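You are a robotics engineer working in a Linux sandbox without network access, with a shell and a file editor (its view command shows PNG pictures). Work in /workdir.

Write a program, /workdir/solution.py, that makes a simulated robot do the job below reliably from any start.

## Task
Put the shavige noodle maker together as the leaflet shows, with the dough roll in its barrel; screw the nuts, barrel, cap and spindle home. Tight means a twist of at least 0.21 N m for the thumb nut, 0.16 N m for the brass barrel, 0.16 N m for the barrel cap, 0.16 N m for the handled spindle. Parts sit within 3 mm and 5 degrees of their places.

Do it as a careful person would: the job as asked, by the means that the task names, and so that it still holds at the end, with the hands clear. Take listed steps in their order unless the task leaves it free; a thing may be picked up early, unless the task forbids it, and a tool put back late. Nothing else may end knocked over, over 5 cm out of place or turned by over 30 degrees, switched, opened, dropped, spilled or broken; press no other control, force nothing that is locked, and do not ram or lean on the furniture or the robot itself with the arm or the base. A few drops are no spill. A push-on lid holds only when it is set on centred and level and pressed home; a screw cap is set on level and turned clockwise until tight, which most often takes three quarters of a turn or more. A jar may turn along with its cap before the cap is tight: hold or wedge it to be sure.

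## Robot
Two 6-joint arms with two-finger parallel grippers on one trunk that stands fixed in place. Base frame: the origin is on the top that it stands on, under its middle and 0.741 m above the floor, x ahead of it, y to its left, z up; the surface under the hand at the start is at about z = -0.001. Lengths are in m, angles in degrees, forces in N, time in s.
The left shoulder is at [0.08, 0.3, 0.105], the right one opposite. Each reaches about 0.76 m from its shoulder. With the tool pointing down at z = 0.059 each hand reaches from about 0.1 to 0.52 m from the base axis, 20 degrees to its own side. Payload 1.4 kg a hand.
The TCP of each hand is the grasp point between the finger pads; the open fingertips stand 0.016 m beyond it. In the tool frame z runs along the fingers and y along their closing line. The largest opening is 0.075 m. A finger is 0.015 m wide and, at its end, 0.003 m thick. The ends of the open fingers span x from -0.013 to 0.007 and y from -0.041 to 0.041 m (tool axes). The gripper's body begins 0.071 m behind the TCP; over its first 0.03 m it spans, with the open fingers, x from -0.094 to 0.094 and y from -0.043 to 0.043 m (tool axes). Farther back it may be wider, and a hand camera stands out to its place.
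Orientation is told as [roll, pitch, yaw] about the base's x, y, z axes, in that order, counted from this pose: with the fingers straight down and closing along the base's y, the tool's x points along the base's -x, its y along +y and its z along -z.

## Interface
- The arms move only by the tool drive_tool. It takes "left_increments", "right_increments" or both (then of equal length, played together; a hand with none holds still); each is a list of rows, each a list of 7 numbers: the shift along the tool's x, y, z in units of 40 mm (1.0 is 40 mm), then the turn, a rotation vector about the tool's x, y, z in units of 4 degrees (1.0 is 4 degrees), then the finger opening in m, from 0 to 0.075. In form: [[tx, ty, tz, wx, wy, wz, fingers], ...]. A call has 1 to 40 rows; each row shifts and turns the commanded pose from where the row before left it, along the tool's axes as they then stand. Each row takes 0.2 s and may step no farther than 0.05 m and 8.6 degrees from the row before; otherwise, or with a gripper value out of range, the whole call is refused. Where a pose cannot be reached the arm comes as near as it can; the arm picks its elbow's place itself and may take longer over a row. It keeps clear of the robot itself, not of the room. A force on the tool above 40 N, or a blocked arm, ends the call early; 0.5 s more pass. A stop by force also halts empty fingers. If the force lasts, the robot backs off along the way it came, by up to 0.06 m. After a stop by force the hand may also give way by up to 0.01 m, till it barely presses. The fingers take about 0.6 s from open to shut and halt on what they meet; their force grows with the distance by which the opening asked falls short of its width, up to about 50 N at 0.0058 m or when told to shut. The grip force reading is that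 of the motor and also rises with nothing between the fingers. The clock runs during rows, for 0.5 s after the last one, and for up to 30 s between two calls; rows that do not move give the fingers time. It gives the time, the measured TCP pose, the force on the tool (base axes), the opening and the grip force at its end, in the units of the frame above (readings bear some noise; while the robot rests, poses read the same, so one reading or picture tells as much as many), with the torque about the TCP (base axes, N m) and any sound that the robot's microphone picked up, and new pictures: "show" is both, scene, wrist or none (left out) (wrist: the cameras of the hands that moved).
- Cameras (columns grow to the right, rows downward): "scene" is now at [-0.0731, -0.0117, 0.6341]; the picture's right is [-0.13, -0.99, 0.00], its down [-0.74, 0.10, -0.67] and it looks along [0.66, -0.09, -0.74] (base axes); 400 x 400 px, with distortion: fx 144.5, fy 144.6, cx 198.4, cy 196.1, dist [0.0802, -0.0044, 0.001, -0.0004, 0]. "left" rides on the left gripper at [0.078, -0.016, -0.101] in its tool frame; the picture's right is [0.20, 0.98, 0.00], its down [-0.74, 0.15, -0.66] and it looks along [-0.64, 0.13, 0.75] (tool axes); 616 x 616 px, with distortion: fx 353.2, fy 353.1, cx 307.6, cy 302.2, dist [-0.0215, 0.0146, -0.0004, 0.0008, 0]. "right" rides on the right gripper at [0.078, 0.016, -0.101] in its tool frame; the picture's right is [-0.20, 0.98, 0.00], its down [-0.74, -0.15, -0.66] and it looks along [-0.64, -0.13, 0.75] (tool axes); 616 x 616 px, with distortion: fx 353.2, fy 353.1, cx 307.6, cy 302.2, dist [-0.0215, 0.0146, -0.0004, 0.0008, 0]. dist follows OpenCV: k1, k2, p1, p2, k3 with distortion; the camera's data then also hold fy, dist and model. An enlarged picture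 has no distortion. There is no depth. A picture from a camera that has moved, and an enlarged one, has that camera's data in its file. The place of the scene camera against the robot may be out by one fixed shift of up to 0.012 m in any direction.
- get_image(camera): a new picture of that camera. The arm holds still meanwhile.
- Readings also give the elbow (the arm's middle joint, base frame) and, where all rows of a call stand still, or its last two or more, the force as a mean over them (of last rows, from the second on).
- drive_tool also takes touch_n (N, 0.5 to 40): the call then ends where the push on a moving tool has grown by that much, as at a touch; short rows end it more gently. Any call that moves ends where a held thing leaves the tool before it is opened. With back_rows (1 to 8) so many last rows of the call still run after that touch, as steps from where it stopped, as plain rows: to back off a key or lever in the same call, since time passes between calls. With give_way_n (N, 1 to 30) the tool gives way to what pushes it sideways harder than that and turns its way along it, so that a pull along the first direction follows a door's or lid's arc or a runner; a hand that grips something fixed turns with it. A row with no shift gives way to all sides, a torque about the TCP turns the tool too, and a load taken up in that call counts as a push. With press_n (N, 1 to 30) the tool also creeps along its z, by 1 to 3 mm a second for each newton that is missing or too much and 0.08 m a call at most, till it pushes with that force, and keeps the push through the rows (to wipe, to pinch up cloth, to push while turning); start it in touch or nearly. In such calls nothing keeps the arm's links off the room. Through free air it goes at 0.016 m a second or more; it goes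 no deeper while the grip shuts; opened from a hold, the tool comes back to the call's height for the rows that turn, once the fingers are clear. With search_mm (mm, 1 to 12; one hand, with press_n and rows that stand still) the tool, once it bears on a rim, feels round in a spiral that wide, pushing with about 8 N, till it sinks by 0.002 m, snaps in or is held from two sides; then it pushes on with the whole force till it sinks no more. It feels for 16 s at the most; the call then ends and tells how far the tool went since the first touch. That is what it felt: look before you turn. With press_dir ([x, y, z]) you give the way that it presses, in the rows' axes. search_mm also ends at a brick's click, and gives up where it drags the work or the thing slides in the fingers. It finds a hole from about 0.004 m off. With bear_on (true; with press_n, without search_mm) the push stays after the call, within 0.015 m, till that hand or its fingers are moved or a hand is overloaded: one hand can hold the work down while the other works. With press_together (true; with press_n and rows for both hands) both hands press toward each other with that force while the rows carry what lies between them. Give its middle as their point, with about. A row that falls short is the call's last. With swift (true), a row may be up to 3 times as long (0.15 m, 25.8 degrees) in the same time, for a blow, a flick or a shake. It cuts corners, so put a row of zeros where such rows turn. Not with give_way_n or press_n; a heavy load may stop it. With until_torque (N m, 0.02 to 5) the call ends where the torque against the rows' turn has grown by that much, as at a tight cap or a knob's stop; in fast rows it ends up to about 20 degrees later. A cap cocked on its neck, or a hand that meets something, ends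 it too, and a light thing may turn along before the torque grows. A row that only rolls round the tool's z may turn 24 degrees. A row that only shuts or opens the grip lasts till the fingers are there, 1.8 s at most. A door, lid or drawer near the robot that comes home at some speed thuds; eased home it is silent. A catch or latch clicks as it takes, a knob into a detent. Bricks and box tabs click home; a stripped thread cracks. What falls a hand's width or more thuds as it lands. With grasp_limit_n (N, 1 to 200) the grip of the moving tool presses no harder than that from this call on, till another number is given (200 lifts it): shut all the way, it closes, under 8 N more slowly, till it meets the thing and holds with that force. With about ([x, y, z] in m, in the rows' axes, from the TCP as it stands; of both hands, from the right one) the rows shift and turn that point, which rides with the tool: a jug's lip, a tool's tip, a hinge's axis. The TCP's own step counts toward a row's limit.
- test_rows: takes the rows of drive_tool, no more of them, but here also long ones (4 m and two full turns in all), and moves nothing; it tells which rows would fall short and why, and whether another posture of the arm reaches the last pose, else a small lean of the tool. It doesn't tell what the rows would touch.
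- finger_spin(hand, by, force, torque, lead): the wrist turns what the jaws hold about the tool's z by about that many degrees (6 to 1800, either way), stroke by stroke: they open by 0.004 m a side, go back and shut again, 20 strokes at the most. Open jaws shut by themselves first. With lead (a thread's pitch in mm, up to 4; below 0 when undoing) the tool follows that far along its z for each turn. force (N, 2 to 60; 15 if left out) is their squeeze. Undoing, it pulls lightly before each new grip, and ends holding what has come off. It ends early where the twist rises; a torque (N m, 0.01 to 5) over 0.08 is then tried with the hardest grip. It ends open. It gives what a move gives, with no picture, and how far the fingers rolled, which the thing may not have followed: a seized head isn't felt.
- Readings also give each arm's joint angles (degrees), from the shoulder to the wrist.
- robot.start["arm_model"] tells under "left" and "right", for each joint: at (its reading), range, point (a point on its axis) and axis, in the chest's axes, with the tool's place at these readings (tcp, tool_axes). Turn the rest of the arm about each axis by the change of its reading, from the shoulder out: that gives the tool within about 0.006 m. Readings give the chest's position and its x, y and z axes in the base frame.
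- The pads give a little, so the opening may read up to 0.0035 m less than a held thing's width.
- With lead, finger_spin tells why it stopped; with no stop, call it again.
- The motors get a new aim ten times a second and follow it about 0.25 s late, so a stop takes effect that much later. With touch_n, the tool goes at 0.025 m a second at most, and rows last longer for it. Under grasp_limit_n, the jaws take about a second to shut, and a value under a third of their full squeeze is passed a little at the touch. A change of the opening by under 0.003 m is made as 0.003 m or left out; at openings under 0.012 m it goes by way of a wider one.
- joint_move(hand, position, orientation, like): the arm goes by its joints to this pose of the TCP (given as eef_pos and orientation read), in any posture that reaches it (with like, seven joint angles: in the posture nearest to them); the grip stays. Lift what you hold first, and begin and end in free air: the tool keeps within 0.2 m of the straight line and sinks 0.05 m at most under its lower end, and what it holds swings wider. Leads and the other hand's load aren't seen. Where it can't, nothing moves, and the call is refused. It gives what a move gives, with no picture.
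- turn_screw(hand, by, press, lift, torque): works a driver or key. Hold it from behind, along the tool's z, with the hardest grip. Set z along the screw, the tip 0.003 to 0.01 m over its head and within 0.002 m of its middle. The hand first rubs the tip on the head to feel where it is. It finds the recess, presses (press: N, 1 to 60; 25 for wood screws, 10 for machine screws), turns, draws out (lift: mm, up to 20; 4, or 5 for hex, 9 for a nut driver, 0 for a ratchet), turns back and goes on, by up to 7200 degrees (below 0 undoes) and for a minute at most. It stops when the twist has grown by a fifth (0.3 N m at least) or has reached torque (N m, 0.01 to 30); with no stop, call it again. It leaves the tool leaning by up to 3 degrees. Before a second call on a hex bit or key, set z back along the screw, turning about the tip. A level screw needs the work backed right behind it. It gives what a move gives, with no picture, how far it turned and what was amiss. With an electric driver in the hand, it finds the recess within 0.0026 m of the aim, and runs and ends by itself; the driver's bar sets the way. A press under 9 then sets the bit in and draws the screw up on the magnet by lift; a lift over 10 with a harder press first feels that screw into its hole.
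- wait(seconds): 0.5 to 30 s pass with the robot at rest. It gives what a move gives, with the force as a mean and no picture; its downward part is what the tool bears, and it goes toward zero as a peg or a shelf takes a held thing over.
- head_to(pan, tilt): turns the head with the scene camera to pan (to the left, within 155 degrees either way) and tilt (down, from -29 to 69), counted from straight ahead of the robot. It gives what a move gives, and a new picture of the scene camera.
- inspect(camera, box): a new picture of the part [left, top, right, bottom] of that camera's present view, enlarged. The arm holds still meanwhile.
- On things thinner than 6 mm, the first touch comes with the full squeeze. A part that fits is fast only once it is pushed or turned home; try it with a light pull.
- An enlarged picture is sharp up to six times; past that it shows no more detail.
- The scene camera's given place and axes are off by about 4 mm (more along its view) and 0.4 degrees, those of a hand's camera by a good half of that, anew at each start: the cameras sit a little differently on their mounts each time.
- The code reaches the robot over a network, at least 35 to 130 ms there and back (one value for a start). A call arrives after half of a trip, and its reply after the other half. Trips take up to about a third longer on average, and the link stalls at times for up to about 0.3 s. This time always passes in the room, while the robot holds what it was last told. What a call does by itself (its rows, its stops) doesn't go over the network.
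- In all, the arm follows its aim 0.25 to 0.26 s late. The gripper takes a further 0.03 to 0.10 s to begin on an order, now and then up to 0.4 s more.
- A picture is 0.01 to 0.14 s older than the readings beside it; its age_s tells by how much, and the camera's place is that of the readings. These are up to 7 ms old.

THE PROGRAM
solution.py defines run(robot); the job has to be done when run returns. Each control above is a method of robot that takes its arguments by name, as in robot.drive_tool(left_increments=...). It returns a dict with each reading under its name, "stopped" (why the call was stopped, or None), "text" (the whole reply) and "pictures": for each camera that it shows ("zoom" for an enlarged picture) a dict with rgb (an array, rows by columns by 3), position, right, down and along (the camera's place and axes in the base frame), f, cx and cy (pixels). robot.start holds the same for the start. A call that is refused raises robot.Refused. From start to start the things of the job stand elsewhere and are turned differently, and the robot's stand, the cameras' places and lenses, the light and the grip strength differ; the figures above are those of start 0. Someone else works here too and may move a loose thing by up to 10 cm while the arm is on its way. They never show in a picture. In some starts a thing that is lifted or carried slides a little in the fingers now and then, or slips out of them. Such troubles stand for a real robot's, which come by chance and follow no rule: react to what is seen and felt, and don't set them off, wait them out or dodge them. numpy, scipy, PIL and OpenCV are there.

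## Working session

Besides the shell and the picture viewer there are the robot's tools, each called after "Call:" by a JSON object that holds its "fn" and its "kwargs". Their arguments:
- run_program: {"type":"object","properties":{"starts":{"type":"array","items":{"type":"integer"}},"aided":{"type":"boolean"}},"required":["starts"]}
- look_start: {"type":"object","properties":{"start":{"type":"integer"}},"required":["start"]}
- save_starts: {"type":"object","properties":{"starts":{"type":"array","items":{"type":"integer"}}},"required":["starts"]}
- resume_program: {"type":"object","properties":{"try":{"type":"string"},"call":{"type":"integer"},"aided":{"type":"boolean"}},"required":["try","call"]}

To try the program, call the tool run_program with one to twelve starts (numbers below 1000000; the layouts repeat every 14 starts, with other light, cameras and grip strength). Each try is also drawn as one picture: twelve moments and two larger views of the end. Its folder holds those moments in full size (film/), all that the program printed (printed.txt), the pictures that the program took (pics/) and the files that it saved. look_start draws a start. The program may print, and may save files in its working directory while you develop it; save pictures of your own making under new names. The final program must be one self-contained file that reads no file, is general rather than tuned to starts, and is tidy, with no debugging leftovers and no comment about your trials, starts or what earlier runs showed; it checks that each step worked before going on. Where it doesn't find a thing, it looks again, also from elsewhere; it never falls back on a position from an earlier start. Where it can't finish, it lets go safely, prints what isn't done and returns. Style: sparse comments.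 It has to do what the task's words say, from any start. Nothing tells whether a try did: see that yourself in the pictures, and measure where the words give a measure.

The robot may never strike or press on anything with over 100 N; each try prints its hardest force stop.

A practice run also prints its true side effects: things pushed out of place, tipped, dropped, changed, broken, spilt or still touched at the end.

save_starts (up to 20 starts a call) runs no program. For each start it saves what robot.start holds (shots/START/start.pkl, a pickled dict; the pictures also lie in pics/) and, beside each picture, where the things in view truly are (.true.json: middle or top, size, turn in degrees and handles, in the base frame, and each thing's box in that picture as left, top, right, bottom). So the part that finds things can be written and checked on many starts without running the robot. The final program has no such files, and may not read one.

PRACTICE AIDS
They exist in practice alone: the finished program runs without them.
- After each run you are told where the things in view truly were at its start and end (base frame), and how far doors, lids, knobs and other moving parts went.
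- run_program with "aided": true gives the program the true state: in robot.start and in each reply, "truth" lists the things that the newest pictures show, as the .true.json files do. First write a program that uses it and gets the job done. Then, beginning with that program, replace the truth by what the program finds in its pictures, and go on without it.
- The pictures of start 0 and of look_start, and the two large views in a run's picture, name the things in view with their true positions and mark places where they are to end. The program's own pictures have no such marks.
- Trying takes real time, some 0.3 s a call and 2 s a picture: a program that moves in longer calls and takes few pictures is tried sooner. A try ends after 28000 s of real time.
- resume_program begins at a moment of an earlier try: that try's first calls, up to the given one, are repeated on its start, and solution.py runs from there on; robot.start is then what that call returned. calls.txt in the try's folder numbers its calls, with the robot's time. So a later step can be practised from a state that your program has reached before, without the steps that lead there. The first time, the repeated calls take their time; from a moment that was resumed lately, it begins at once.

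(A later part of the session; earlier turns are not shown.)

```bash
cd /workdir && cat dev/g_arm.py dev/h_bench.py
```

```text
from f_body import *

WEIGHTS = {"collar": 4.3, "barrel": 3.1, "cap": 2.4, "spindle": 1.2, "nut": 0.9}


def camera_pose(picture):
    return frame(picture["position"], rot(rotvec(np.array([picture[k] for k in ("right", "down", "along")]).T)))


def workplace(robot):
    """Where on the table the head looks at the start."""
    eye, along = (np.array(robot.start["pictures"]["scene"][k]) for k in ("position", "along"))
    return eye - along * eye[2] / along[2]


def line(start, end, count=6):
    return np.array([nudged(start, s * gap(start, end)) for s in np.linspace(0, 1, count + 1)[1:]])


class Arm:
    """One arm. Angles and poses are true ones: the readings plus the offsets that the cameras found."""

    FRICTION = np.array([0.24, 0.55, 0.45, 0.55, 0.45, 0.36]) * DEG
    PLAY = np.array([0.14, 0.035, 0.025, 0.035, 0.03, 0.05]) * DEG
    SOFTNESS = np.array([0.72, 0.72, 0.72, 5.2, 5.2, 5.2]) * DEG
    JITTER = 0.18 * DEG

    def __init__(self, robot, side):
        start = robot.start
        self.robot, self.side, self.lens = robot, side, start["pictures"][side]
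        self.chain = Chain(start["arm_model"][side], start["chest position"])
        self.offsets, self.links, self.load, self.ready = np.zeros(6), None, None, True
        self.read(start)
        self.mount = self.given_mount = inv(self.chain.forward(self.motors)) @ camera_pose(self.lens)
        self.hull = Hull(self.chain, self.mount[:3, 3])
        self.opening, self.gape, self.aim, self.adrift = min(self.width, OPEN), 0.0, self.motors, True
        self.friction, self.bias = self.FRICTION, np.zeros(6)

    @property
    def q(self):
        return self.links + self.offsets + self.sag

    @property
    def tool(self):
        return self.chain.forward(self.q)

    def within(self, q):
        return np.clip(q, *(self.chain.limits + np.array([2, -2]) * DEG).T + self.offsets)

    def span(self, q):
        """How far to the arm's own side of the workplace the fingers or the camera reach."""
        tools = self.chain.forward(q)
        reach = np.array([tools, tools @ self.mount])[..., 1, 3] - workplace(self.robot)[1]
        return (reach * np.sign(self.chain.points[0, 1])).max(0)

    def bearing(self, q):
        """How far the command has to lie off the motors to carry the load."""
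        weight = WEIGHTS.get(self.load.kind, 0.4) if self.load else 0
        return self.bias - weight * self.SOFTNESS * self.chain.levers(q, self.chain.home[:3, 3])

    def note(self, reading):
        coarse, fine = np.array(self.angles)[Chain.USED] * DEG, self.chain.inverse(self.chain.stand @ reading)
        self.motors = fine if (abs(fine - coarse) < DEG).all() else coarse
        self.links = np.clip(self.motors if self.links is None else self.links,
                             self.motors - self.PLAY, self.motors + self.PLAY)
        self.sag = self.chain.droop(self.links)

    def read(self, reply):
        axes = Rotation.from_euler("xyz", reply[self.side + "_orientation"], degrees=True).as_matrix() @ DOWN
        self.width, self.angles = reply[self.side + "_width"], reply[self.side + "_joint angles"]
        self.note(frame(reply[self.side + "_eef_pos"], axes))
        self.force = np.array(reply[self.side + "_contact_force"])
        self.torque = np.array(reply[self.side + "_ft_torque"])

    def regain_aim(self):
        """A stop, or the other arm's joint move, shifts the commanded pose; a joint move on the spot sets it anew."""
        pose = inv(self.chain.stand) @ self.chain.forward(self.motors)
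        angles = Rotation.from_matrix(pose[:3, :3] @ DOWN).as_euler("xyz", degrees=True)
        try:
            reply = self.robot.joint_move(hand=self.side, position=pose[:3, 3].tolist(), orientation=angles.tolist(),
                                          like=list(self.angles))
        except self.robot.Refused:
            return
        self.aim, self.adrift = self.motors, bool(reply["stopped"])
        self.read(reply)

    def send(self, aims, **options):
        """Command these motor angles, one for each row; tells whether a rise in torque ended the move."""
        poses = self.chain.forward(np.vstack([self.aim, aims]))
        steps = inv(poses[:-1]) @ poses[1:]
        rows = np.c_[steps[:, :3, 3] / 0.04, rotvec(steps[:, :3, :3]) / (4 * DEG), np.full(len(aims), self.opening)]
        short = False
        for first in range(0, len(rows), 40):
            reply = self.robot.drive_tool(**{self.side + "_increments": rows[first:first + 40].tolist()}, **options)
            self.read(reply)
            if reply["stopped"]:
                self.aim, self.adrift = self.motors, True
                if "torque grew" in reply["stopped"]:
                    return True
                if "left the tool" in reply["stopped"]:
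                    self.unload()
                raise Trouble(reply["stopped"])
            short |= "out of reach" in reply["text"]
            self.adrift |= short
            if "would meet" in reply["text"]:
                self.aim = self.motors
                raise Trouble("the %s arm comes too near the robot" % self.side)
        self.aim = self.motors if short else aims[-1]
        return False

    def follow(self, path, pace=1.0, free=True, **options):
        """Go through the joint angles of path, leading each joint by its friction."""
        path = np.vstack([self.q, path])
        if self.chain.margin(path[1:] - self.offsets).min() < 0:
            raise Trouble("a pose is out of reach")
        dense = np.vstack([path[:1]] + [np.linspace(a, b, 9)[1:] for a, b in zip(path, path[1:])])
        poses = self.chain.forward(dense)
        steps = inv(poses[:-1]) @ poses[1:]
        effort = np.maximum(norm(steps[:, :3, 3], axis=1) / 0.036, norm(rotvec(steps[:, :3, :3]), axis=1) / (7 * DEG))
        done = np.r_[0, np.cumsum(effort + 1e-9)] / pace
        count = int(done[-1] + 0.8 * min(done[-1], 1.25)) + 1
        shares = np.minimum(1, 0.5 + np.minimum(np.arange(count), np.arange(count)[::-1]))
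        marks = np.r_[0, np.cumsum(shares)] / shares.sum() * done[-1]
        way = np.array([np.interp(marks, done, column) for column in dense.T]).T
        way -= self.offsets + self.chain.droop(way)
        lead, aims = np.zeros(6), []
        for before, after, bearing in zip(way, way[1:], self.bearing(way[1:])):
            lead = np.clip(lead + (after - before) / (0.25 * DEG), -1, 1)
            aim = after + bearing + lead * (self.friction + self.PLAY)
            aims += self.rows_to(aims[-1] if aims else self.aim, aim, 3 if "swift" in options else 1)
        stopped = self.send(aims, **options)
        lag = gap(self.chain.forward(self.motors), self.chain.forward(self.aim))
        if free and (norm(lag[:3]) > 0.035 or norm(lag[3:]) > 7 * DEG):
            self.aim, self.adrift = self.motors, True
            raise Trouble("the %s arm did not get where it was sent" % self.side)
        if free and pace < 0.6:
            self.learn(lead)
        return stopped

    def rows_to(self, start, end, stride=1):
        twist = gap(self.chain.forward(start), self.chain.forward(end)) / stride
        return list(np.linspace(start, end, int(max(norm(twist[:3]) / 0.048, norm(twist[3:]) / (8.4 * DEG))) + 2)[1:])

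    def learn(self, lead):
        """Keep track of how far friction and a load hold the joints off their command."""
        surprise = (abs(lead) == 1) * (self.aim - self.motors - self.bearing(self.q) - lead * self.friction)
        self.friction = np.clip(self.friction + 0.08 * lead * surprise, 0.5 * self.FRICTION, 1.6 * self.FRICTION)
        if self.load:
            self.bias = self.bias + 0.2 * surprise

    def straight(self, pose, pace=1.0, free=True, **options):
        return self.follow(self.chain.inverse(line(self.tool, pose)), pace, free, **options)

    def nudge(self, pose, twist, tolerance, free=True):
        """Move a pose that rides with the tool by a small twist, with as few joints as that takes."""
        ride = inv(self.tool) @ pose
        effect = np.array([gap(pose, T @ ride) for T in self.chain.forward(self.q + 1e-6 * np.eye(6))]).T
        effect, wanted = effect / 1e-6 / tolerance[:, None], twist / tolerance
        used = effect * (np.arange(1, 64)[:, None, None] >> np.arange(6) & 1)
        squares = np.swapaxes(used, 1, 2) @ used
        moves = np.linalg.solve(squares + np.eye(6) / (10 * DEG) ** 2, (wanted @ used)[..., None])
        cost = (((used @ moves)[..., 0] - wanted) ** 2).sum(1) + np.einsum("nii", squares) * (0.6 * self.JITTER) ** 2
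        move = moves[cost.argmin(), :, 0]
        way, still = np.sign(move), self.motors + self.bearing(self.q)
        strain = np.clip(way * (self.aim - still), 0.85 * self.friction, (5 if free else 1.6) * self.friction)
        slack = way * self.PLAY - abs(way) * (self.motors - self.links)
        self.send(self.rows_to(self.aim, still + move + slack + way * strain))
        if free:
            self.learn(way)

    def open(self, width):
        self.opening, self.gape = min(width, OPEN), 0.0
        self.send([self.aim])

    def shut(self, force):
        self.opening, self.gape = 0.0, max(self.opening, self.gape)
        self.send([self.aim], grasp_limit_n=force)

    def unload(self):
        part, self.load, self.bias = self.load, None, np.zeros(6)
        if part:
            part.pose, part.solids = self.tool @ part.grip, SHAPES[part.kind]
from g_arm import *


class Thing:
    def __init__(self, kind, pose):
        self.kind, self.solids, self.pose = kind, SHAPES[kind], pose
        self.skin, self.sure, self.evidence = SKINS[kind], True, 0
        self.middle = (self.skin.max(0) + self.skin.min(0)) / 2 * Z
        self.reach = norm(self.skin - self.middle, axis=1).max()

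    @property
    def centre(self):
        return apply(self.pose, self.middle)


SKINS = {kind: np.vstack([s.skin(6 * MM) for s in solids]) for kind, solids in SHAPES.items()}
HULLS = {kind: [p[ConvexHull(p).vertices] for p in (s.skin(3 * MM) for s in solids)] for kind, solids in SHAPES.items()}
PERIODS = {"base": 120, "collar": 120, "spindle": 180}


class Bench:
    """What is known of the table and the things on it, and the ways of the arms among them."""

    FAR = 0.03
    CELL = 0.008
    # The room farther from the workplace than this is not mapped, and a wall may stand there.
    SPAN = 0.85

    def __init__(self, robot):
        self.robot, self.table = robot, 0.0
        self.arms = [Arm(robot, side) for side in ("left", "right")]
        self.plates = [Thing("plate", frame(arm.chain.points[0] * (1, 1, 0))) for arm in self.arms]
        self.feet = np.vstack([carried(plate.pose, FOOT) for plate in self.plates])
        self.things, self.clutter, self.corner = list(self.plates), np.ones((2, 2, 2)), np.zeros(3)
        self.lens, self.scene_fix = robot.start["pictures"]["scene"], np.eye(4)

    def other(self, arm):
        return self.arms[arm is self.arms[0]]

    def nearest(self, point):
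        return sorted(self.arms, key=lambda arm: (not arm.ready, norm(arm.chain.points[0] - point)))

    def distance(self, balls, things):
        """For each set of balls, how far it keeps from the things, counted up to FAR."""
        flat, owner = balls.reshape(-1, 4), np.repeat(np.arange(len(balls)), balls.shape[1])
        least, low, high = np.full(len(balls), self.FAR), flat.min(0), flat.max(0)
        for thing in things:
            centre, reach = thing.centre, thing.reach + self.FAR
            if norm(np.clip(centre, low[:3], high[:3]) - centre) > reach + high[3]:
                continue
            near = np.flatnonzero(abs(flat[:, 2] - centre[2]) < reach + flat[:, 3])
            near = near[norm(flat[near, :3] - centre, axis=1) < reach + flat[near, 3]]
            local = apply(inv(thing.pose), flat[near, :3]) + Z * 0.006 * (thing.kind == "saucer")
            for solid in thing.solids:
                np.minimum.at(least, owner[near], solid.distance(local) - flat[near, 3])
        return least

    def room(self, balls, skip=()):
        cells = np.moveaxis(balls[..., :3] - self.corner, -1, 0) / self.CELL
        room = ndimage.map_coordinates(self.clutter, cells, order=1, mode="nearest") - balls[..., 3]
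        return np.minimum(room.min(1), self.distance(balls, [t for t in self.things if t not in skip]))

    def clearance(self, arm, q, hand, skip=(), alone=False):
        """For each row of joint angles, the least distance to anything; the fingertips may come closer to the table."""
        result, other = np.full(len(q), -1.0), self.other(arm)
        fixed = [POLE] + other.hull.balls(other.q, other.hull.hand(other.width)[::-9])[:1 if alone else 6]
        knuckles = KNUCKLES + FINGER_DOTS[-1][0] - hand[0]
        knuckles = np.vstack([knuckles, knuckles * (1, -1, 1, 1)])
        reached = np.flatnonzero(arm.chain.margin(q - arm.offsets) > 1.5 * DEG)
        for rows in np.array_split(reached, len(reached) // 64 + 1) if len(reached) else ():
            links = arm.hull.balls(q[rows], hand)
            balls = np.concatenate(links[2:], 1)
            outer = np.concatenate(links[3:5] + [links[5][:, hand[:, 3] > 2 * MM], links[5][:, ::12]], 1)
            heights = balls[..., 2] - balls[..., 3] - self.table
            heights[:, -len(hand):] += 0.006 * (norm(hand[:, :3], axis=1) < 0.05)
            read = inv(arm.chain.stand) @ arm.chain.forward(q[rows] - arm.offsets - arm.chain.droop(q[rows]))
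            result[rows] = np.min([self.room(balls, skip), heights.min(1), apart(carried(read, knuckles), self.feet),
                                   apart(outer, np.concatenate(links[:2], 1)) - 0.008,
                                   apart(np.concatenate([links[2], outer], 1), np.vstack(fixed)) + 0.004], 0)
        return result

    def hand(self, arm):
        """The balls of a hand with what it holds."""
        balls = arm.hull.hand(arm.width if arm.load else arm.opening)
        if arm.load:
            balls = np.vstack([balls, np.insert(apply(arm.load.grip, arm.load.skin[::3]), 3, 2 * MM, 1)])
        return balls

    def route(self, arm, goal):
        """Joint angles to pass on the way to goal, keeping well clear but for the two ends."""
        hand, skip = self.hand(arm), [arm.load]
        if arm.chain.margin(goal - arm.offsets) < 1.5 * DEG:
            raise Blocked("a pose is out of reach")
        ends = np.array([arm.within(arm.q), goal])
        places, slack = arm.chain.forward(ends)[:, :3, 3], self.clearance(arm, ends, hand, skip)

        def passable(q):
            points = arm.chain.forward(q)[:, :3, 3]
            away = norm(points[:, None] - places, axis=2)
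            good = points[:, 2] > np.minimum(self.table + 0.11, (places[:, 2] - 0.02 + 0.6 * away).min(1))
            good &= arm.span(q) < max(self.SPAN, arm.span(ends).max() + 0.02)
            need = np.minimum(0.022, (slack - 0.003 + 0.15 * away).min(1))
            good[good] = self.clearance(arm, q[good], hand, skip) >= need[good]
            return good

        def joined(a, b):
            way = np.linspace(a, b, int(norm((b - a) * [1, 1, 1, .6, .6, .4]) / (2.5 * DEG)) + 2)
            return passable(way[3::7]).all() and passable(way).all()

        if joined(*ends):
            return ends[1:]
        trees, rng = [[ends[:1]], [ends[1:]]], np.random.default_rng(0)
        vias = [np.array([-100, 8, 66, 76, 90, 0]) * DEG] * int(ends[:, 0].min() < -90 * DEG)
        vias = np.array(vias + [arm.chain.raised(q, height) for height in (0.04, 0.1, 0.18) for q in ends])
        for scale in (10, 20, 30, 45, 60, 60):
            vias = vias[passable(vias) & (abs(arm.chain.inverse(arm.chain.forward(vias)) - vias).max(1) < 1e-3)]
            for via in vias[:14]:
                ways = [next((np.vstack([way, via]) for way in sorted(tree, key=lambda w: norm(w[-1] - via))[:4]
                              if joined(way[-1], via)), None) for tree in trees]
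                if all(way is not None for way in ways):
                    way = [*ways[0], *ways[1][-2::-1]]
                    for k in range(len(way) - 2, 0, -1):
                        if len(way) > 3 and joined(way[k - 1], way[k + 1]):
                            del way[k]
                    return way[1:]
                for tree, way in zip(trees, ways):
                    tree += [] if way is None else [way]
            vias = np.linspace(*ends, 80) + rng.normal(0, scale * DEG, (80, 6)) * [.6, 1, 1, 1, .5, .5]
            vias = vias[norm(vias[:, None] - ends, axis=2).sum(1).argsort()]
        raise Blocked("no clear way for the %s arm" % arm.side)

    def travel(self, arm, goal):
        for _ in range(2):
            if arm.adrift:
                arm.regain_aim()
            self.other(arm).adrift = True
            arm.follow(self.route(arm, goal))
            arm.adrift = norm(gap(arm.tool, arm.chain.forward(goal))[:3]) > (12 if arm.load else 6) * MM
            self.log("arrived", gap(arm.tool, arm.chain.forward(goal)) / TWIST, "ADRIFT" * int(arm.adrift))
            if not arm.adrift:
                break

    def upward(self, tools):
        """The way up from tool poses; it slants away from an arm's foot that is near."""
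        rays = (tools[..., None, :3, 3] - self.feet[:, :3]) * (1, 1, 0)
        return Z + 0.6 * unit((rays * (norm(rays, axis=-1, keepdims=True) < 0.09)).sum(-2))

    def escape(self, arm, tool, least=5):
        """Joint angles, a centimetre apart, that lead from a tool pose out into the open."""
        start, back, options = arm.chain.inverse(tool), -tool[:3, 2], []
        if np.isnan(start).any():
            raise Trouble("a pose is out of reach")
        for direction in (unit(self.upward(tool)), unit(Z + back), back, unit(back * (1, 1, 0.1))):
            way = [start]
            for _ in range(12):
                q = arm.chain.inverse(shifted(arm.chain.forward(way[-1]), 0.01 * direction))
                reached = arm.chain.margin(q - arm.offsets) > 3 * DEG
                way.append(q if reached else arm.within(arm.chain.raised(way[-1], 0.01)))
            room = self.clearance(arm, np.array(way), self.hand(arm), [arm.load])
            end = least + np.minimum(room[least:], 0.012).argmax()
            loss = np.maximum(min(room[0], 0.004) - room[:end + 1], 0).sum() + 0.2 * max(0.012 - room[end], 0)
            options.append((loss, way[:end + 1]))
            if loss < 0.5 * MM:
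                break
        return min(options, key=lambda option: option[0])[1]

    def close_in(self, arm, tool, least=5):
        way = self.escape(arm, tool, least)
        if arm.adrift or abs(way[-1] - arm.q).max() > 6 * DEG:
            self.travel(arm, way[-1])
        arm.follow(way[::-1], 0.45)

    def withdraw(self, arm):
        arm.follow(self.escape(arm, arm.tool)[1:], 0.5)

    def camera(self, arm):
        return arm.tool @ arm.mount if arm else self.scene_fix @ camera_pose(self.lens)

    def raw_pixels(self, arm, points):
        lens, c = arm.lens if arm else self.lens, apply(inv(self.camera(arm)), points)
        x = np.clip(c[:, :2] / np.maximum(c[:, 2:], 0.01), -2, 2)
        r2 = (x ** 2).sum(1, keepdims=True)
        return x * (1 + lens["dist"][0] * r2 + lens["dist"][1] * r2 ** 2) * lens["f"] + [lens["cx"], lens["cy"]]

    def look(self, arm, points):
        """An enlarged view of the points, by the camera of that arm or, for None, the scene camera."""
        size = len((arm.lens if arm else self.lens)["rgb"])
        u = np.clip(self.raw_pixels(arm, points), 0, size)
        half = max(np.ptp(u, axis=0).max() / 2, size / 12)
        middle = np.clip((u.max(0) + u.min(0)) / 2, half, size - half)
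        corners = [int(round(v)) for v in np.r_[middle - half, middle + half]]
        picture = self.robot.inspect(camera=arm.side if arm else "scene", box=corners)["pictures"]["zoom"]
        if arm:
            arm.note(camera_pose(picture) @ inv(arm.given_mount))
        pose = self.camera(arm) if arm else self.scene_fix @ camera_pose(picture)
        return View(picture["rgb"], picture["f"], (picture["cx"], picture["cy"]), pose,
                    gripper(arm.tool, arm.width) if arm else [])
```

```bash
cd /workdir && cat dev/l_plan.py dev/n_screw.py
```

```text
from k_survey import *

# Where a part can be held: how far the fingertips reach from its top and from its bottom, its width there,
# and how far beyond the TCP its axis lies (mm).
HANDLE = (25, 37, 16.6, 11.5)
WIDE_OPEN = (4, 13.5, 27, 12.5)
BANDS = {"cup": [(17, 13, 62, 8)], "leg": [(30, 30, 24, 8)], "collar": [(10.5, 19, 49, 8)],
         "nut": [(4, 13.5, 27, 8), WIDE_OPEN], "sieve": [(6, 9, 41, 8)],
         "barrel": [(30, 45, 49, 8), (3, 12, 58.6, 8), (60, 72, 49, 11)], "dough": [(23, 13, 38, 8)],
         "piston": [(15.5, 25, 14, 8), (3, 14, 41, 8)], "cap": [(6, 20, 58.6, 8)],
         "spindle": [(58, 72, 20, 8), (33, 47, 12, 11.5), (16, 32, 12, 11.5), HANDLE]}
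PAD = np.array([-1, 0, 8]) * MM
GAP = 0.014


def spins(step, end=360):
    return frame(R=rot(np.outer(np.arange(0, end, step) * DEG, Z)))


def grasp(band, yaw, lean):
    """Tool poses in the frame of a part."""
    axes, pad = grip_axes(*np.broadcast_arrays(yaw, lean)), np.r_[PAD[:2], band[3] * MM]
    tips = axes[..., 2, :] @ (FINGERS[1][0].corners[:4] - pad).T
    height = np.where(axes[..., 2, 2] < 0.01, band[0] * MM - tips.min(-1), band[1] * MM - tips.max(-1))
    return frame(np.multiply.outer(height, Z) - axes @ pad, axes)


class Holds:
    """All the ways to hold one kind of part, with a cost for how little of it the pads touch."""

    def __init__(self, kind, hull, fine=False):
        def depth(points):
            return -np.min([solid.distance(points) for solid in SHAPES[kind]], 0)

        axis, rows = np.outer(np.arange(0.25, 80, 0.5) * MM, (0, 0, 1, 0)), []
        step, self.spin = (2.5, 2.5) if fine else (7.5, 10)
        for band in BANDS[kind]:
            width, mount = band[2] * MM, ACROSS if band is HANDLE else np.eye(4)
            yaw, lean = np.mgrid[0:360 if band is HANDLE else PERIODS.get(kind, 1):15, -180:180:step].reshape(2, -1)
            tools, core = mount @ grasp(band, yaw * DEG, lean * DEG), carried(mount, axis)
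            touch = ((FINGERS[1][0].distance(carried(inv(tools), core)[..., :3] + Y * MM) < 0)
                     & (depth(core[:, :3] + tools[:, None, :3, 1] * (width / 2 - 0.8 * MM)) > 0)).sum(1) / 2
            balls = carried(tools, hull.hand(width + 4 * MM))
            good = (touch > 1) & ((depth(balls[..., :3]) + balls[..., 3]).max(1) < 0)
            sizes = np.outer((width, OPEN if band is WIDE_OPEN else min(width + GAP, OPEN)), good[good])
            rows.append((tools[good], *sizes, 25 / touch[good] ** 2 + 3 * (band != BANDS[kind][0])))
        self.tools, self.widths, self.openings, self.costs = map(np.concatenate, zip(*rows))


class Station:
    """Poses of a part that are as good as each other, and what each hold costs each arm there."""

    def __init__(self, poses, costs):
        self.poses, self.costs, self.best = poses, costs, costs.min(1)

    def pose(self, side, hold):
        return self.poses[self.costs[side, :, hold].argmin()]


class Planner(Survey):
    """Choosing hands and holds, with stops on the table where a single hold will not do."""

    STOP = 10.0

    def __init__(self, robot):
        super().__init__(robot)
        self.holds, self.shunned = {kind: Holds(kind, self.arms[0].hull) for kind in BANDS}, []

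    def awkwardness(self, arm, tools, opening, lift, skip):
        """The cost of reaching each tool pose and rising from it; infinite where that cannot be done."""
        cost, hand = np.full(tools.shape[:-2], np.inf), arm.hull.hand(opening)
        rind = hand[ConvexHull(hand[:, :3]).vertices]
        lowest = (tools[..., 2, :3] @ rind[:, :3].T - rind[:, 3]).min(-1) + tools[..., 2, 3] - self.table
        able = lowest > -0.006
        if not (arm.ready and able.any()):
            return cost
        tools = tools[able]
        out = (tools[:, :3, 3] - arm.chain.points[0]) * (1, 1, 0)
        q = arm.chain.inverse(np.array([tools, shifted(tools, lift * self.upward(tools))]))
        margin, stretch = arm.chain.margin(q - arm.offsets).min(0) / DEG, np.maximum(56 - q[0, :, 2] / DEG, 0)
        room = np.where((margin > 3) & (stretch < 34), self.FAR, -1.0)
        for level in q[:2]:
            room[room > 0] = np.minimum(room[room > 0], self.clearance(arm, level[room > 0], hand, skip, True))
        total = (16 * np.exp(-abs(room) / 0.002) + 10 * np.exp((3 - margin) / 3.5) + (norm(out, axis=1) / 0.5) ** 4
                 + 6 * (1 + tools[:, 2, 2]) + (tools[:, 2, 1] / 0.2) ** 2 + 20 * (lowest[able] < -0.003)
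                 + (stretch / 3) ** 2 + ((q[0, :, 4] / DEG - 90) / 45) ** 2 + (q[0, :, 5] / DEG / 110) ** 2)
        for tool in self.shunned:
            total += 5 * (abs((tools - tool)[:, :3] / (0.35, 0.35, 0.35, 0.03)).max((1, 2)) < 1)
        cost[able] = np.where(room > 0, total, np.inf)
        return cost

    def station(self, kind, poses, lift=0.03, skip=()):
        holds = self.holds[kind]
        costs = np.zeros((2, len(poses), len(holds.tools)))
        for side, arm in enumerate(self.arms):
            for opening in np.unique(holds.openings):
                alike = holds.openings == opening
                costs[side][:, alike] = self.awkwardness(arm, poses[:, None] @ holds.tools[alike], opening, lift, skip)
        return Station(poses, costs)

    def rest(self, part, pose, step=10):
        return self.station(part.kind, pose @ spins(PERIODS.get(part.kind, step)), skip=[part])

    def free_spots(self, part):
        """A roomy place on the table for each arm and one for both, not far from the part."""
        spots = np.array(box(np.arange(0.14, 0.55, 0.015), np.arange(-0.7, 0.7, 0.015), [self.table]))
        spots = spots[self.plan.at(self.plan.valid, spots)]
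        room = self.room(np.insert(spots + 0.01 * Z, 3, 0.075, 1)[:, None], [part])
        off = np.array([(norm(spots - arm.chain.points[0], axis=1) - 0.38) ** 2 for arm in self.arms])
        worth = room - 0.04 * norm(spots - part.centre, axis=1) - 2.5 * np.vstack([off, off.max(0)])
        return spots[np.unique(np.where(room > part.reach - 0.065, worth, worth - 1).argmax(1))]

    def stops(self, part, tilts):
        """Stations on the table at which a part can be left and taken anew."""
        poses = [resting(part.kind, tilt, yaw) for tilt in tilts for yaw in headings(part.kind, tilt, 20)]
        return [self.rest(part, shifted(pose, spot - apply(pose, part.middle) * (1, 1, 0)))
                for spot in self.free_spots(part) for pose in poses]

    def next_move(self, part, start, goal):
        """The arm's number, the hold and the station for the first stage of the cheapest way to the goal."""
        costs, stations = self.holds[part.kind].costs, [goal]
        firm = [0] * (part.kind != "spindle") + [t for t in TILTS[part.kind] if abs(t - 90) < 9]
        for tilts, enough in (([], self.STOP + 3 + (costs + goal.best).min()), (firm, np.inf), ([100], np.inf)):
            stations += self.stops(part, tilts) if tilts else []
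            table = np.array([station.best for station in stations])
            onward = np.r_[0, np.full(len(stations) - 1, np.inf)]
            for _ in range(4):
                arrival = table + onward[:, None, None]
                onward = np.r_[0, self.STOP + (table[1:] + costs + arrival.min(0)).min((1, 2), initial=np.inf)]
            total = start.best + costs + arrival
            if total.min() < enough:
                index, side, hold = np.unravel_index(total.argmin(), total.shape)
                self.log("move", part.kind, "stop" if index else "goal", side, "lean", np.arctan2(-self.holds[part.kind].tools[hold][2, 0], -self.holds[part.kind].tools[hold][2, 2]) / DEG, self.holds[part.kind].widths[hold] / MM, "cost", start.best[side, hold], costs[hold], table[index, side, hold], onward[index])
                return side, hold, stations[index]
        part.sure, self.holds[part.kind] = False, Holds(part.kind, self.arms[0].hull, fine=True)
        raise Trouble("no hand can bring the %s to its place" % part.kind)
from m_hands import *

# Squeeze for running a thread down (N) and the twist that it is tightened with (N m).
THREADS = {"nut": (25, 0.46), "barrel": (20, 0.6), "cap": (15, 0.6), "spindle": (50, 0.6)}
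TURN = 2 * np.pi


class Arc:
    """A hand that turns about an upright axis, between two headings."""

    def __init__(self, arm, band, lean, low, high):
        self.arm, self.band, self.lean, self.low, self.high = arm, band, lean, low, high
        self.pivot, self.opening = None, min(band[2] * MM + GAP + 2 * MM, OPEN)

    @property
    def yaw(self):
        middle = (self.low + self.high) / 2
        return middle + wrap(heading(np.cross(self.arm.tool[:3, 1], Z)) - middle)

    @property
    def twist(self):
        return (self.arm.torque + np.cross(self.arm.tool[:3, 3] - self.pivot, self.arm.force))[2]

    def tool(self, yaw):
        return shifted(grasp(self.band, yaw, self.lean), self.pivot)

    def sweep(self, end, pace, pitch=0.0, **options):
        start = self.yaw
        yaws = np.linspace(start, end, int(abs(end - start) / (5 * DEG)) + 2)[1:]
        tools = shifted(self.tool(yaws), np.outer((yaws - start) / TURN * pitch, Z))
        stopped = self.arm.follow(self.arm.chain.inverse(tools), pace, not pitch, **options)
        self.pivot = self.pivot + (self.yaw - start) / TURN * pitch * Z
        return stopped

    def strain(self, goal):
        """Wind the hand on by small steps for as long as the thread resists; gives the largest twist."""
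        most = 0.0
        for count, yaw in enumerate(np.arange(self.yaw - 2 * DEG, self.low - DEG, -2 * DEG)):
            self.arm.follow([self.arm.chain.inverse(self.tool(yaw))], free=False)
            most = max(most, self.twist)
            if most > goal or count > 12 and (most > 0.8 * goal or self.twist < 0.18):
                break
        return most


class Screwing(Hands):
    """Running the threads down and tightening them."""

    def gauge(self, arm, part, guide, spin):
        """Measure a part on the work; tells whether it shows there."""
        place = inv(self.base.pose) @ part.pose
        view = self.look(arm, around([part, guide], 0.012))
        self.track_work(guide, view, 2.5)
        part.pose, spin = self.base.pose @ place, spin * (part.kind == "spindle")
        guesses = part.pose @ frame(R=rot(np.outer(np.arange(-spin, spin + 1, 6) * DEG, Z)))
        fit = self.match(part, view, spread((1.2, 1.2, 4), (2, 2, 4 * (part.kind in PERIODS))), guesses)
        if fit.score < 0.45:
            cocked = self.match(part, view, spread((3, 3, 6), (8, 8, 4 * (part.kind in PERIODS))),
                                np.vstack([guesses, shifted(guesses, 0.012 * Z)]), thorough=True)
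            fit = cocked if cocked.score > max(fit.score + 0.1, 0.5) else fit
        self.debug("gauge", view, [part], fit)
        part.sure = fit.score > 0.35
        if part.sure:
            part.pose = fit.pose
        return part.sure

    def arcs(self, part, seat):
        """For each arm and lean, the longest run of headings over which the hand can turn about the part."""
        band, arcs = BANDS[part.kind][0], []
        for arm in self.arms:
            yaws = heading(seat[:3, 3] - arm.chain.points[0]) + np.arange(-130, 131, 5) * DEG
            for lean in np.arange(0, 51, 5) * DEG:
                arc, able = Arc(arm, band, lean, 0, 0), np.ones(len(yaws), bool)
                for arc.pivot in (seat[:3, 3], part.pose[:3, 3]):
                    q = arm.chain.inverse(arc.tool(yaws))
                    able &= arm.chain.margin(q - arm.offsets) > 4 * DEG
                    able[able] = self.clearance(arm, q[able], arm.hull.hand(arc.opening), [part], True) > 1.5 * MM
                runs, count = ndimage.label(able)
                if count:
                    arc.low, arc.high = yaws[runs == np.bincount(runs[able]).argmax()][[0, -1]]
                if arc.high - arc.low > 70 * DEG:
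                    arcs.append(arc)
        if not arcs:
            raise Trouble("no hand can turn the %s" % part.kind)
        return arcs

    def embrace(self, arc, yaw, part, guide, seat):
        """Set the open fingers around a part on the work."""
        arm, place = arc.arm, apply(inv(self.base.pose), np.r_[seat[:2, 3], part.pose[2, 3]])
        self.make_way(arm)
        arm.opening = arc.opening
        self.travel(arm, self.escape(arm, arc.tool(yaw), 3)[-1])
        self.track_work(guide, self.look(arm, around([part, guide], 0.012)), 2.5)
        arc.pivot = apply(self.base.pose, place)
        self.close_in(arm, arc.tool(yaw), 3)

    def tighten(self, arc, kind, pitch):
        """One slow stroke with the hardest grip; tells whether the thread took the full twist."""
        arc.arm.shut(50)
        for _ in range(12):
            if arc.yaw < arc.low + 15 * DEG:
                break
            end = max(arc.yaw - 30 * DEG, arc.low + 10 * DEG)
            if arc.twist > 0.28 or arc.sweep(end, 0.7, pitch, until_torque=0.25):
                twist = arc.strain(THREADS[kind][1])
                self.log("strain", kind, twist, arc.yaw / DEG)
                if twist > 0.8 * THREADS[kind][1]:
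                    return True
        return False

    def wind(self, part, guide, seat, pitch, height):
        """Screw a round part home, stroke by stroke."""
        arc = max(self.arcs(part, seat), key=lambda a: a.high - a.low - a.lean)
        arm, left, tight = arc.arm, height / pitch * TURN, False
        self.log("wind", part.kind, arm.side, arc.lean / DEG, arc.low / DEG, arc.high / DEG)
        self.embrace(arc, (arc.low + arc.high) / 2, part, guide, seat)
        while not tight and left > -TURN:
            arc.sweep(arc.high, 3, swift=True)
            if left > 70 * DEG:
                arm.shut(THREADS[part.kind][0])
                if arc.sweep(max(arc.low, arc.high - left + 45 * DEG), 2.5, pitch, swift=True, until_torque=0.2):
                    tight = self.tighten(arc, part.kind, pitch)
            else:
                tight = self.tighten(arc, part.kind, pitch)
            left -= max(arc.high - arc.yaw, 20 * DEG)
            self.log("stroke", left / DEG, arm.width / MM, (apply(arm.tool, PAD) - arc.pivot) / MM, arm.force, arm.torque)
            if not -5 < arm.width / MM - arc.band[2] < 3:
                raise Trouble("the fingers lost the %s" % part.kind)
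            arm.open(arc.opening)
            part.pose[2, 3] = arc.pivot[2]
        self.withdraw(arm)
        return arm, tight

    def crank(self, part, pitch, turn):
        """Push the spindle's handle round with the shut fingers, till it stiffens or has turned that far."""
        pivot, handle = part.pose[:3, 3].copy(), heading(part.pose[:3, 0])
        arm = self.nearest(pivot)[0]
        outward = heading(pivot - arm.chain.points[0])
        first = outward + wrap(handle + 90 * DEG - outward, np.pi) + np.pi

        def tools(angles, lean):
            axes, sunk = grip_axes(outward, lean), np.maximum(first - angles - 70 * DEG, 0) / TURN * pitch
            return frame(pivot + np.c_[0.04 * np.cos(angles), 0.04 * np.sin(angles), 0.062 - sunk] - axes @ PAD, axes)

        marks = first - turn - 70 * DEG + np.r_[1980:150:-30, 150:-1:-12.5] * DEG
        marks = np.r_[first, marks[marks < first - 25 * DEG]]
        for lean in np.arange(30, 61, 5) * DEG:
            if arm.chain.margin(arm.chain.inverse(tools(marks, lean)) - arm.offsets).min() > 4 * DEG:
                break
        self.make_way(arm)
        arm.opening = 0.0
        self.close_in(arm, tools(marks, lean)[0], 3)
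        for start, end in zip(marks, marks[1:]):
            arm.follow(arm.chain.inverse(tools(np.linspace(start, end, 4)[1:], lean)), 0.4, False)
            lag = wrap(heading(apply(arm.tool, PAD) - pivot) - end)
            done = max(first - end - lag - 70 * DEG, 0)
            part.pose = frame(pivot - Z * done / TURN * pitch, rot(Z * (handle - done)))
            self.log("crank", done / DEG, lag / DEG, arm.force)
            if lag > 15 * DEG:
                break
        arm.follow(arm.chain.inverse(tools(end + lag + np.array([10, 25]) * DEG, lean)), 0.4)
        self.withdraw(arm)
        return arm

    def wrench(self, part, guide, seat, pitch):
        """Tighten the spindle with the fingers astride its handle."""
        def grip(arc):
            handle = arc.low + 25 * DEG + (heading(part.pose[:3, 0]) - arc.low - 25 * DEG) % np.pi
            return min(handle - 5 * DEG, arc.high), handle - arc.high

        arc = min(self.arcs(part, seat),
                  key=lambda a: a.lean + max(grip(a)[1], 0) + max(70 * DEG + a.low - grip(a)[0], 0))
        yaw, askew = grip(arc)
        self.log("wrench", arc.arm.side, arc.lean / DEG, arc.low / DEG, arc.high / DEG, yaw / DEG, askew / DEG)
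        if askew > 62 * DEG:
            return None, False
        arc.opening = OPEN
        self.embrace(arc, yaw, part, guide, seat)
        tight = self.tighten(arc, "spindle", pitch)
        askew = np.arcsin(np.clip((arc.arm.width - 0.019) / 0.03, 0, 0.8))
        part.pose = frame(arc.pivot, rot(Z * (arc.yaw + askew)))
        self.log("wrenched", tight, arc.yaw / DEG, arc.arm.width / MM)
        arc.arm.open(OPEN)
        self.withdraw(arc.arm)
        return arc.arm, tight

    def screw(self, arm, part, guide, place, pitch):
        tight = False
        for attempt in range(7):
            seat = self.base.pose @ place
            height = part.pose[2, 3] - seat[2, 3]
            self.log("height", height / MM)
            if tight and height < 2.2 * MM:
                return
            if part.kind != "spindle":
                arm, tight = self.wind(part, guide, seat, pitch, height)
            elif height > 3 * MM or attempt % 2 == 0:
                arm = self.crank(part, pitch, max(height / pitch * TURN, 110 * DEG))
            else:
                turner, tight = self.wrench(part, guide, seat, pitch)
                arm = turner or arm
            if not self.gauge(arm, part, guide, 90):
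                break
        raise Trouble("the %s does not screw home" % part.kind)
```

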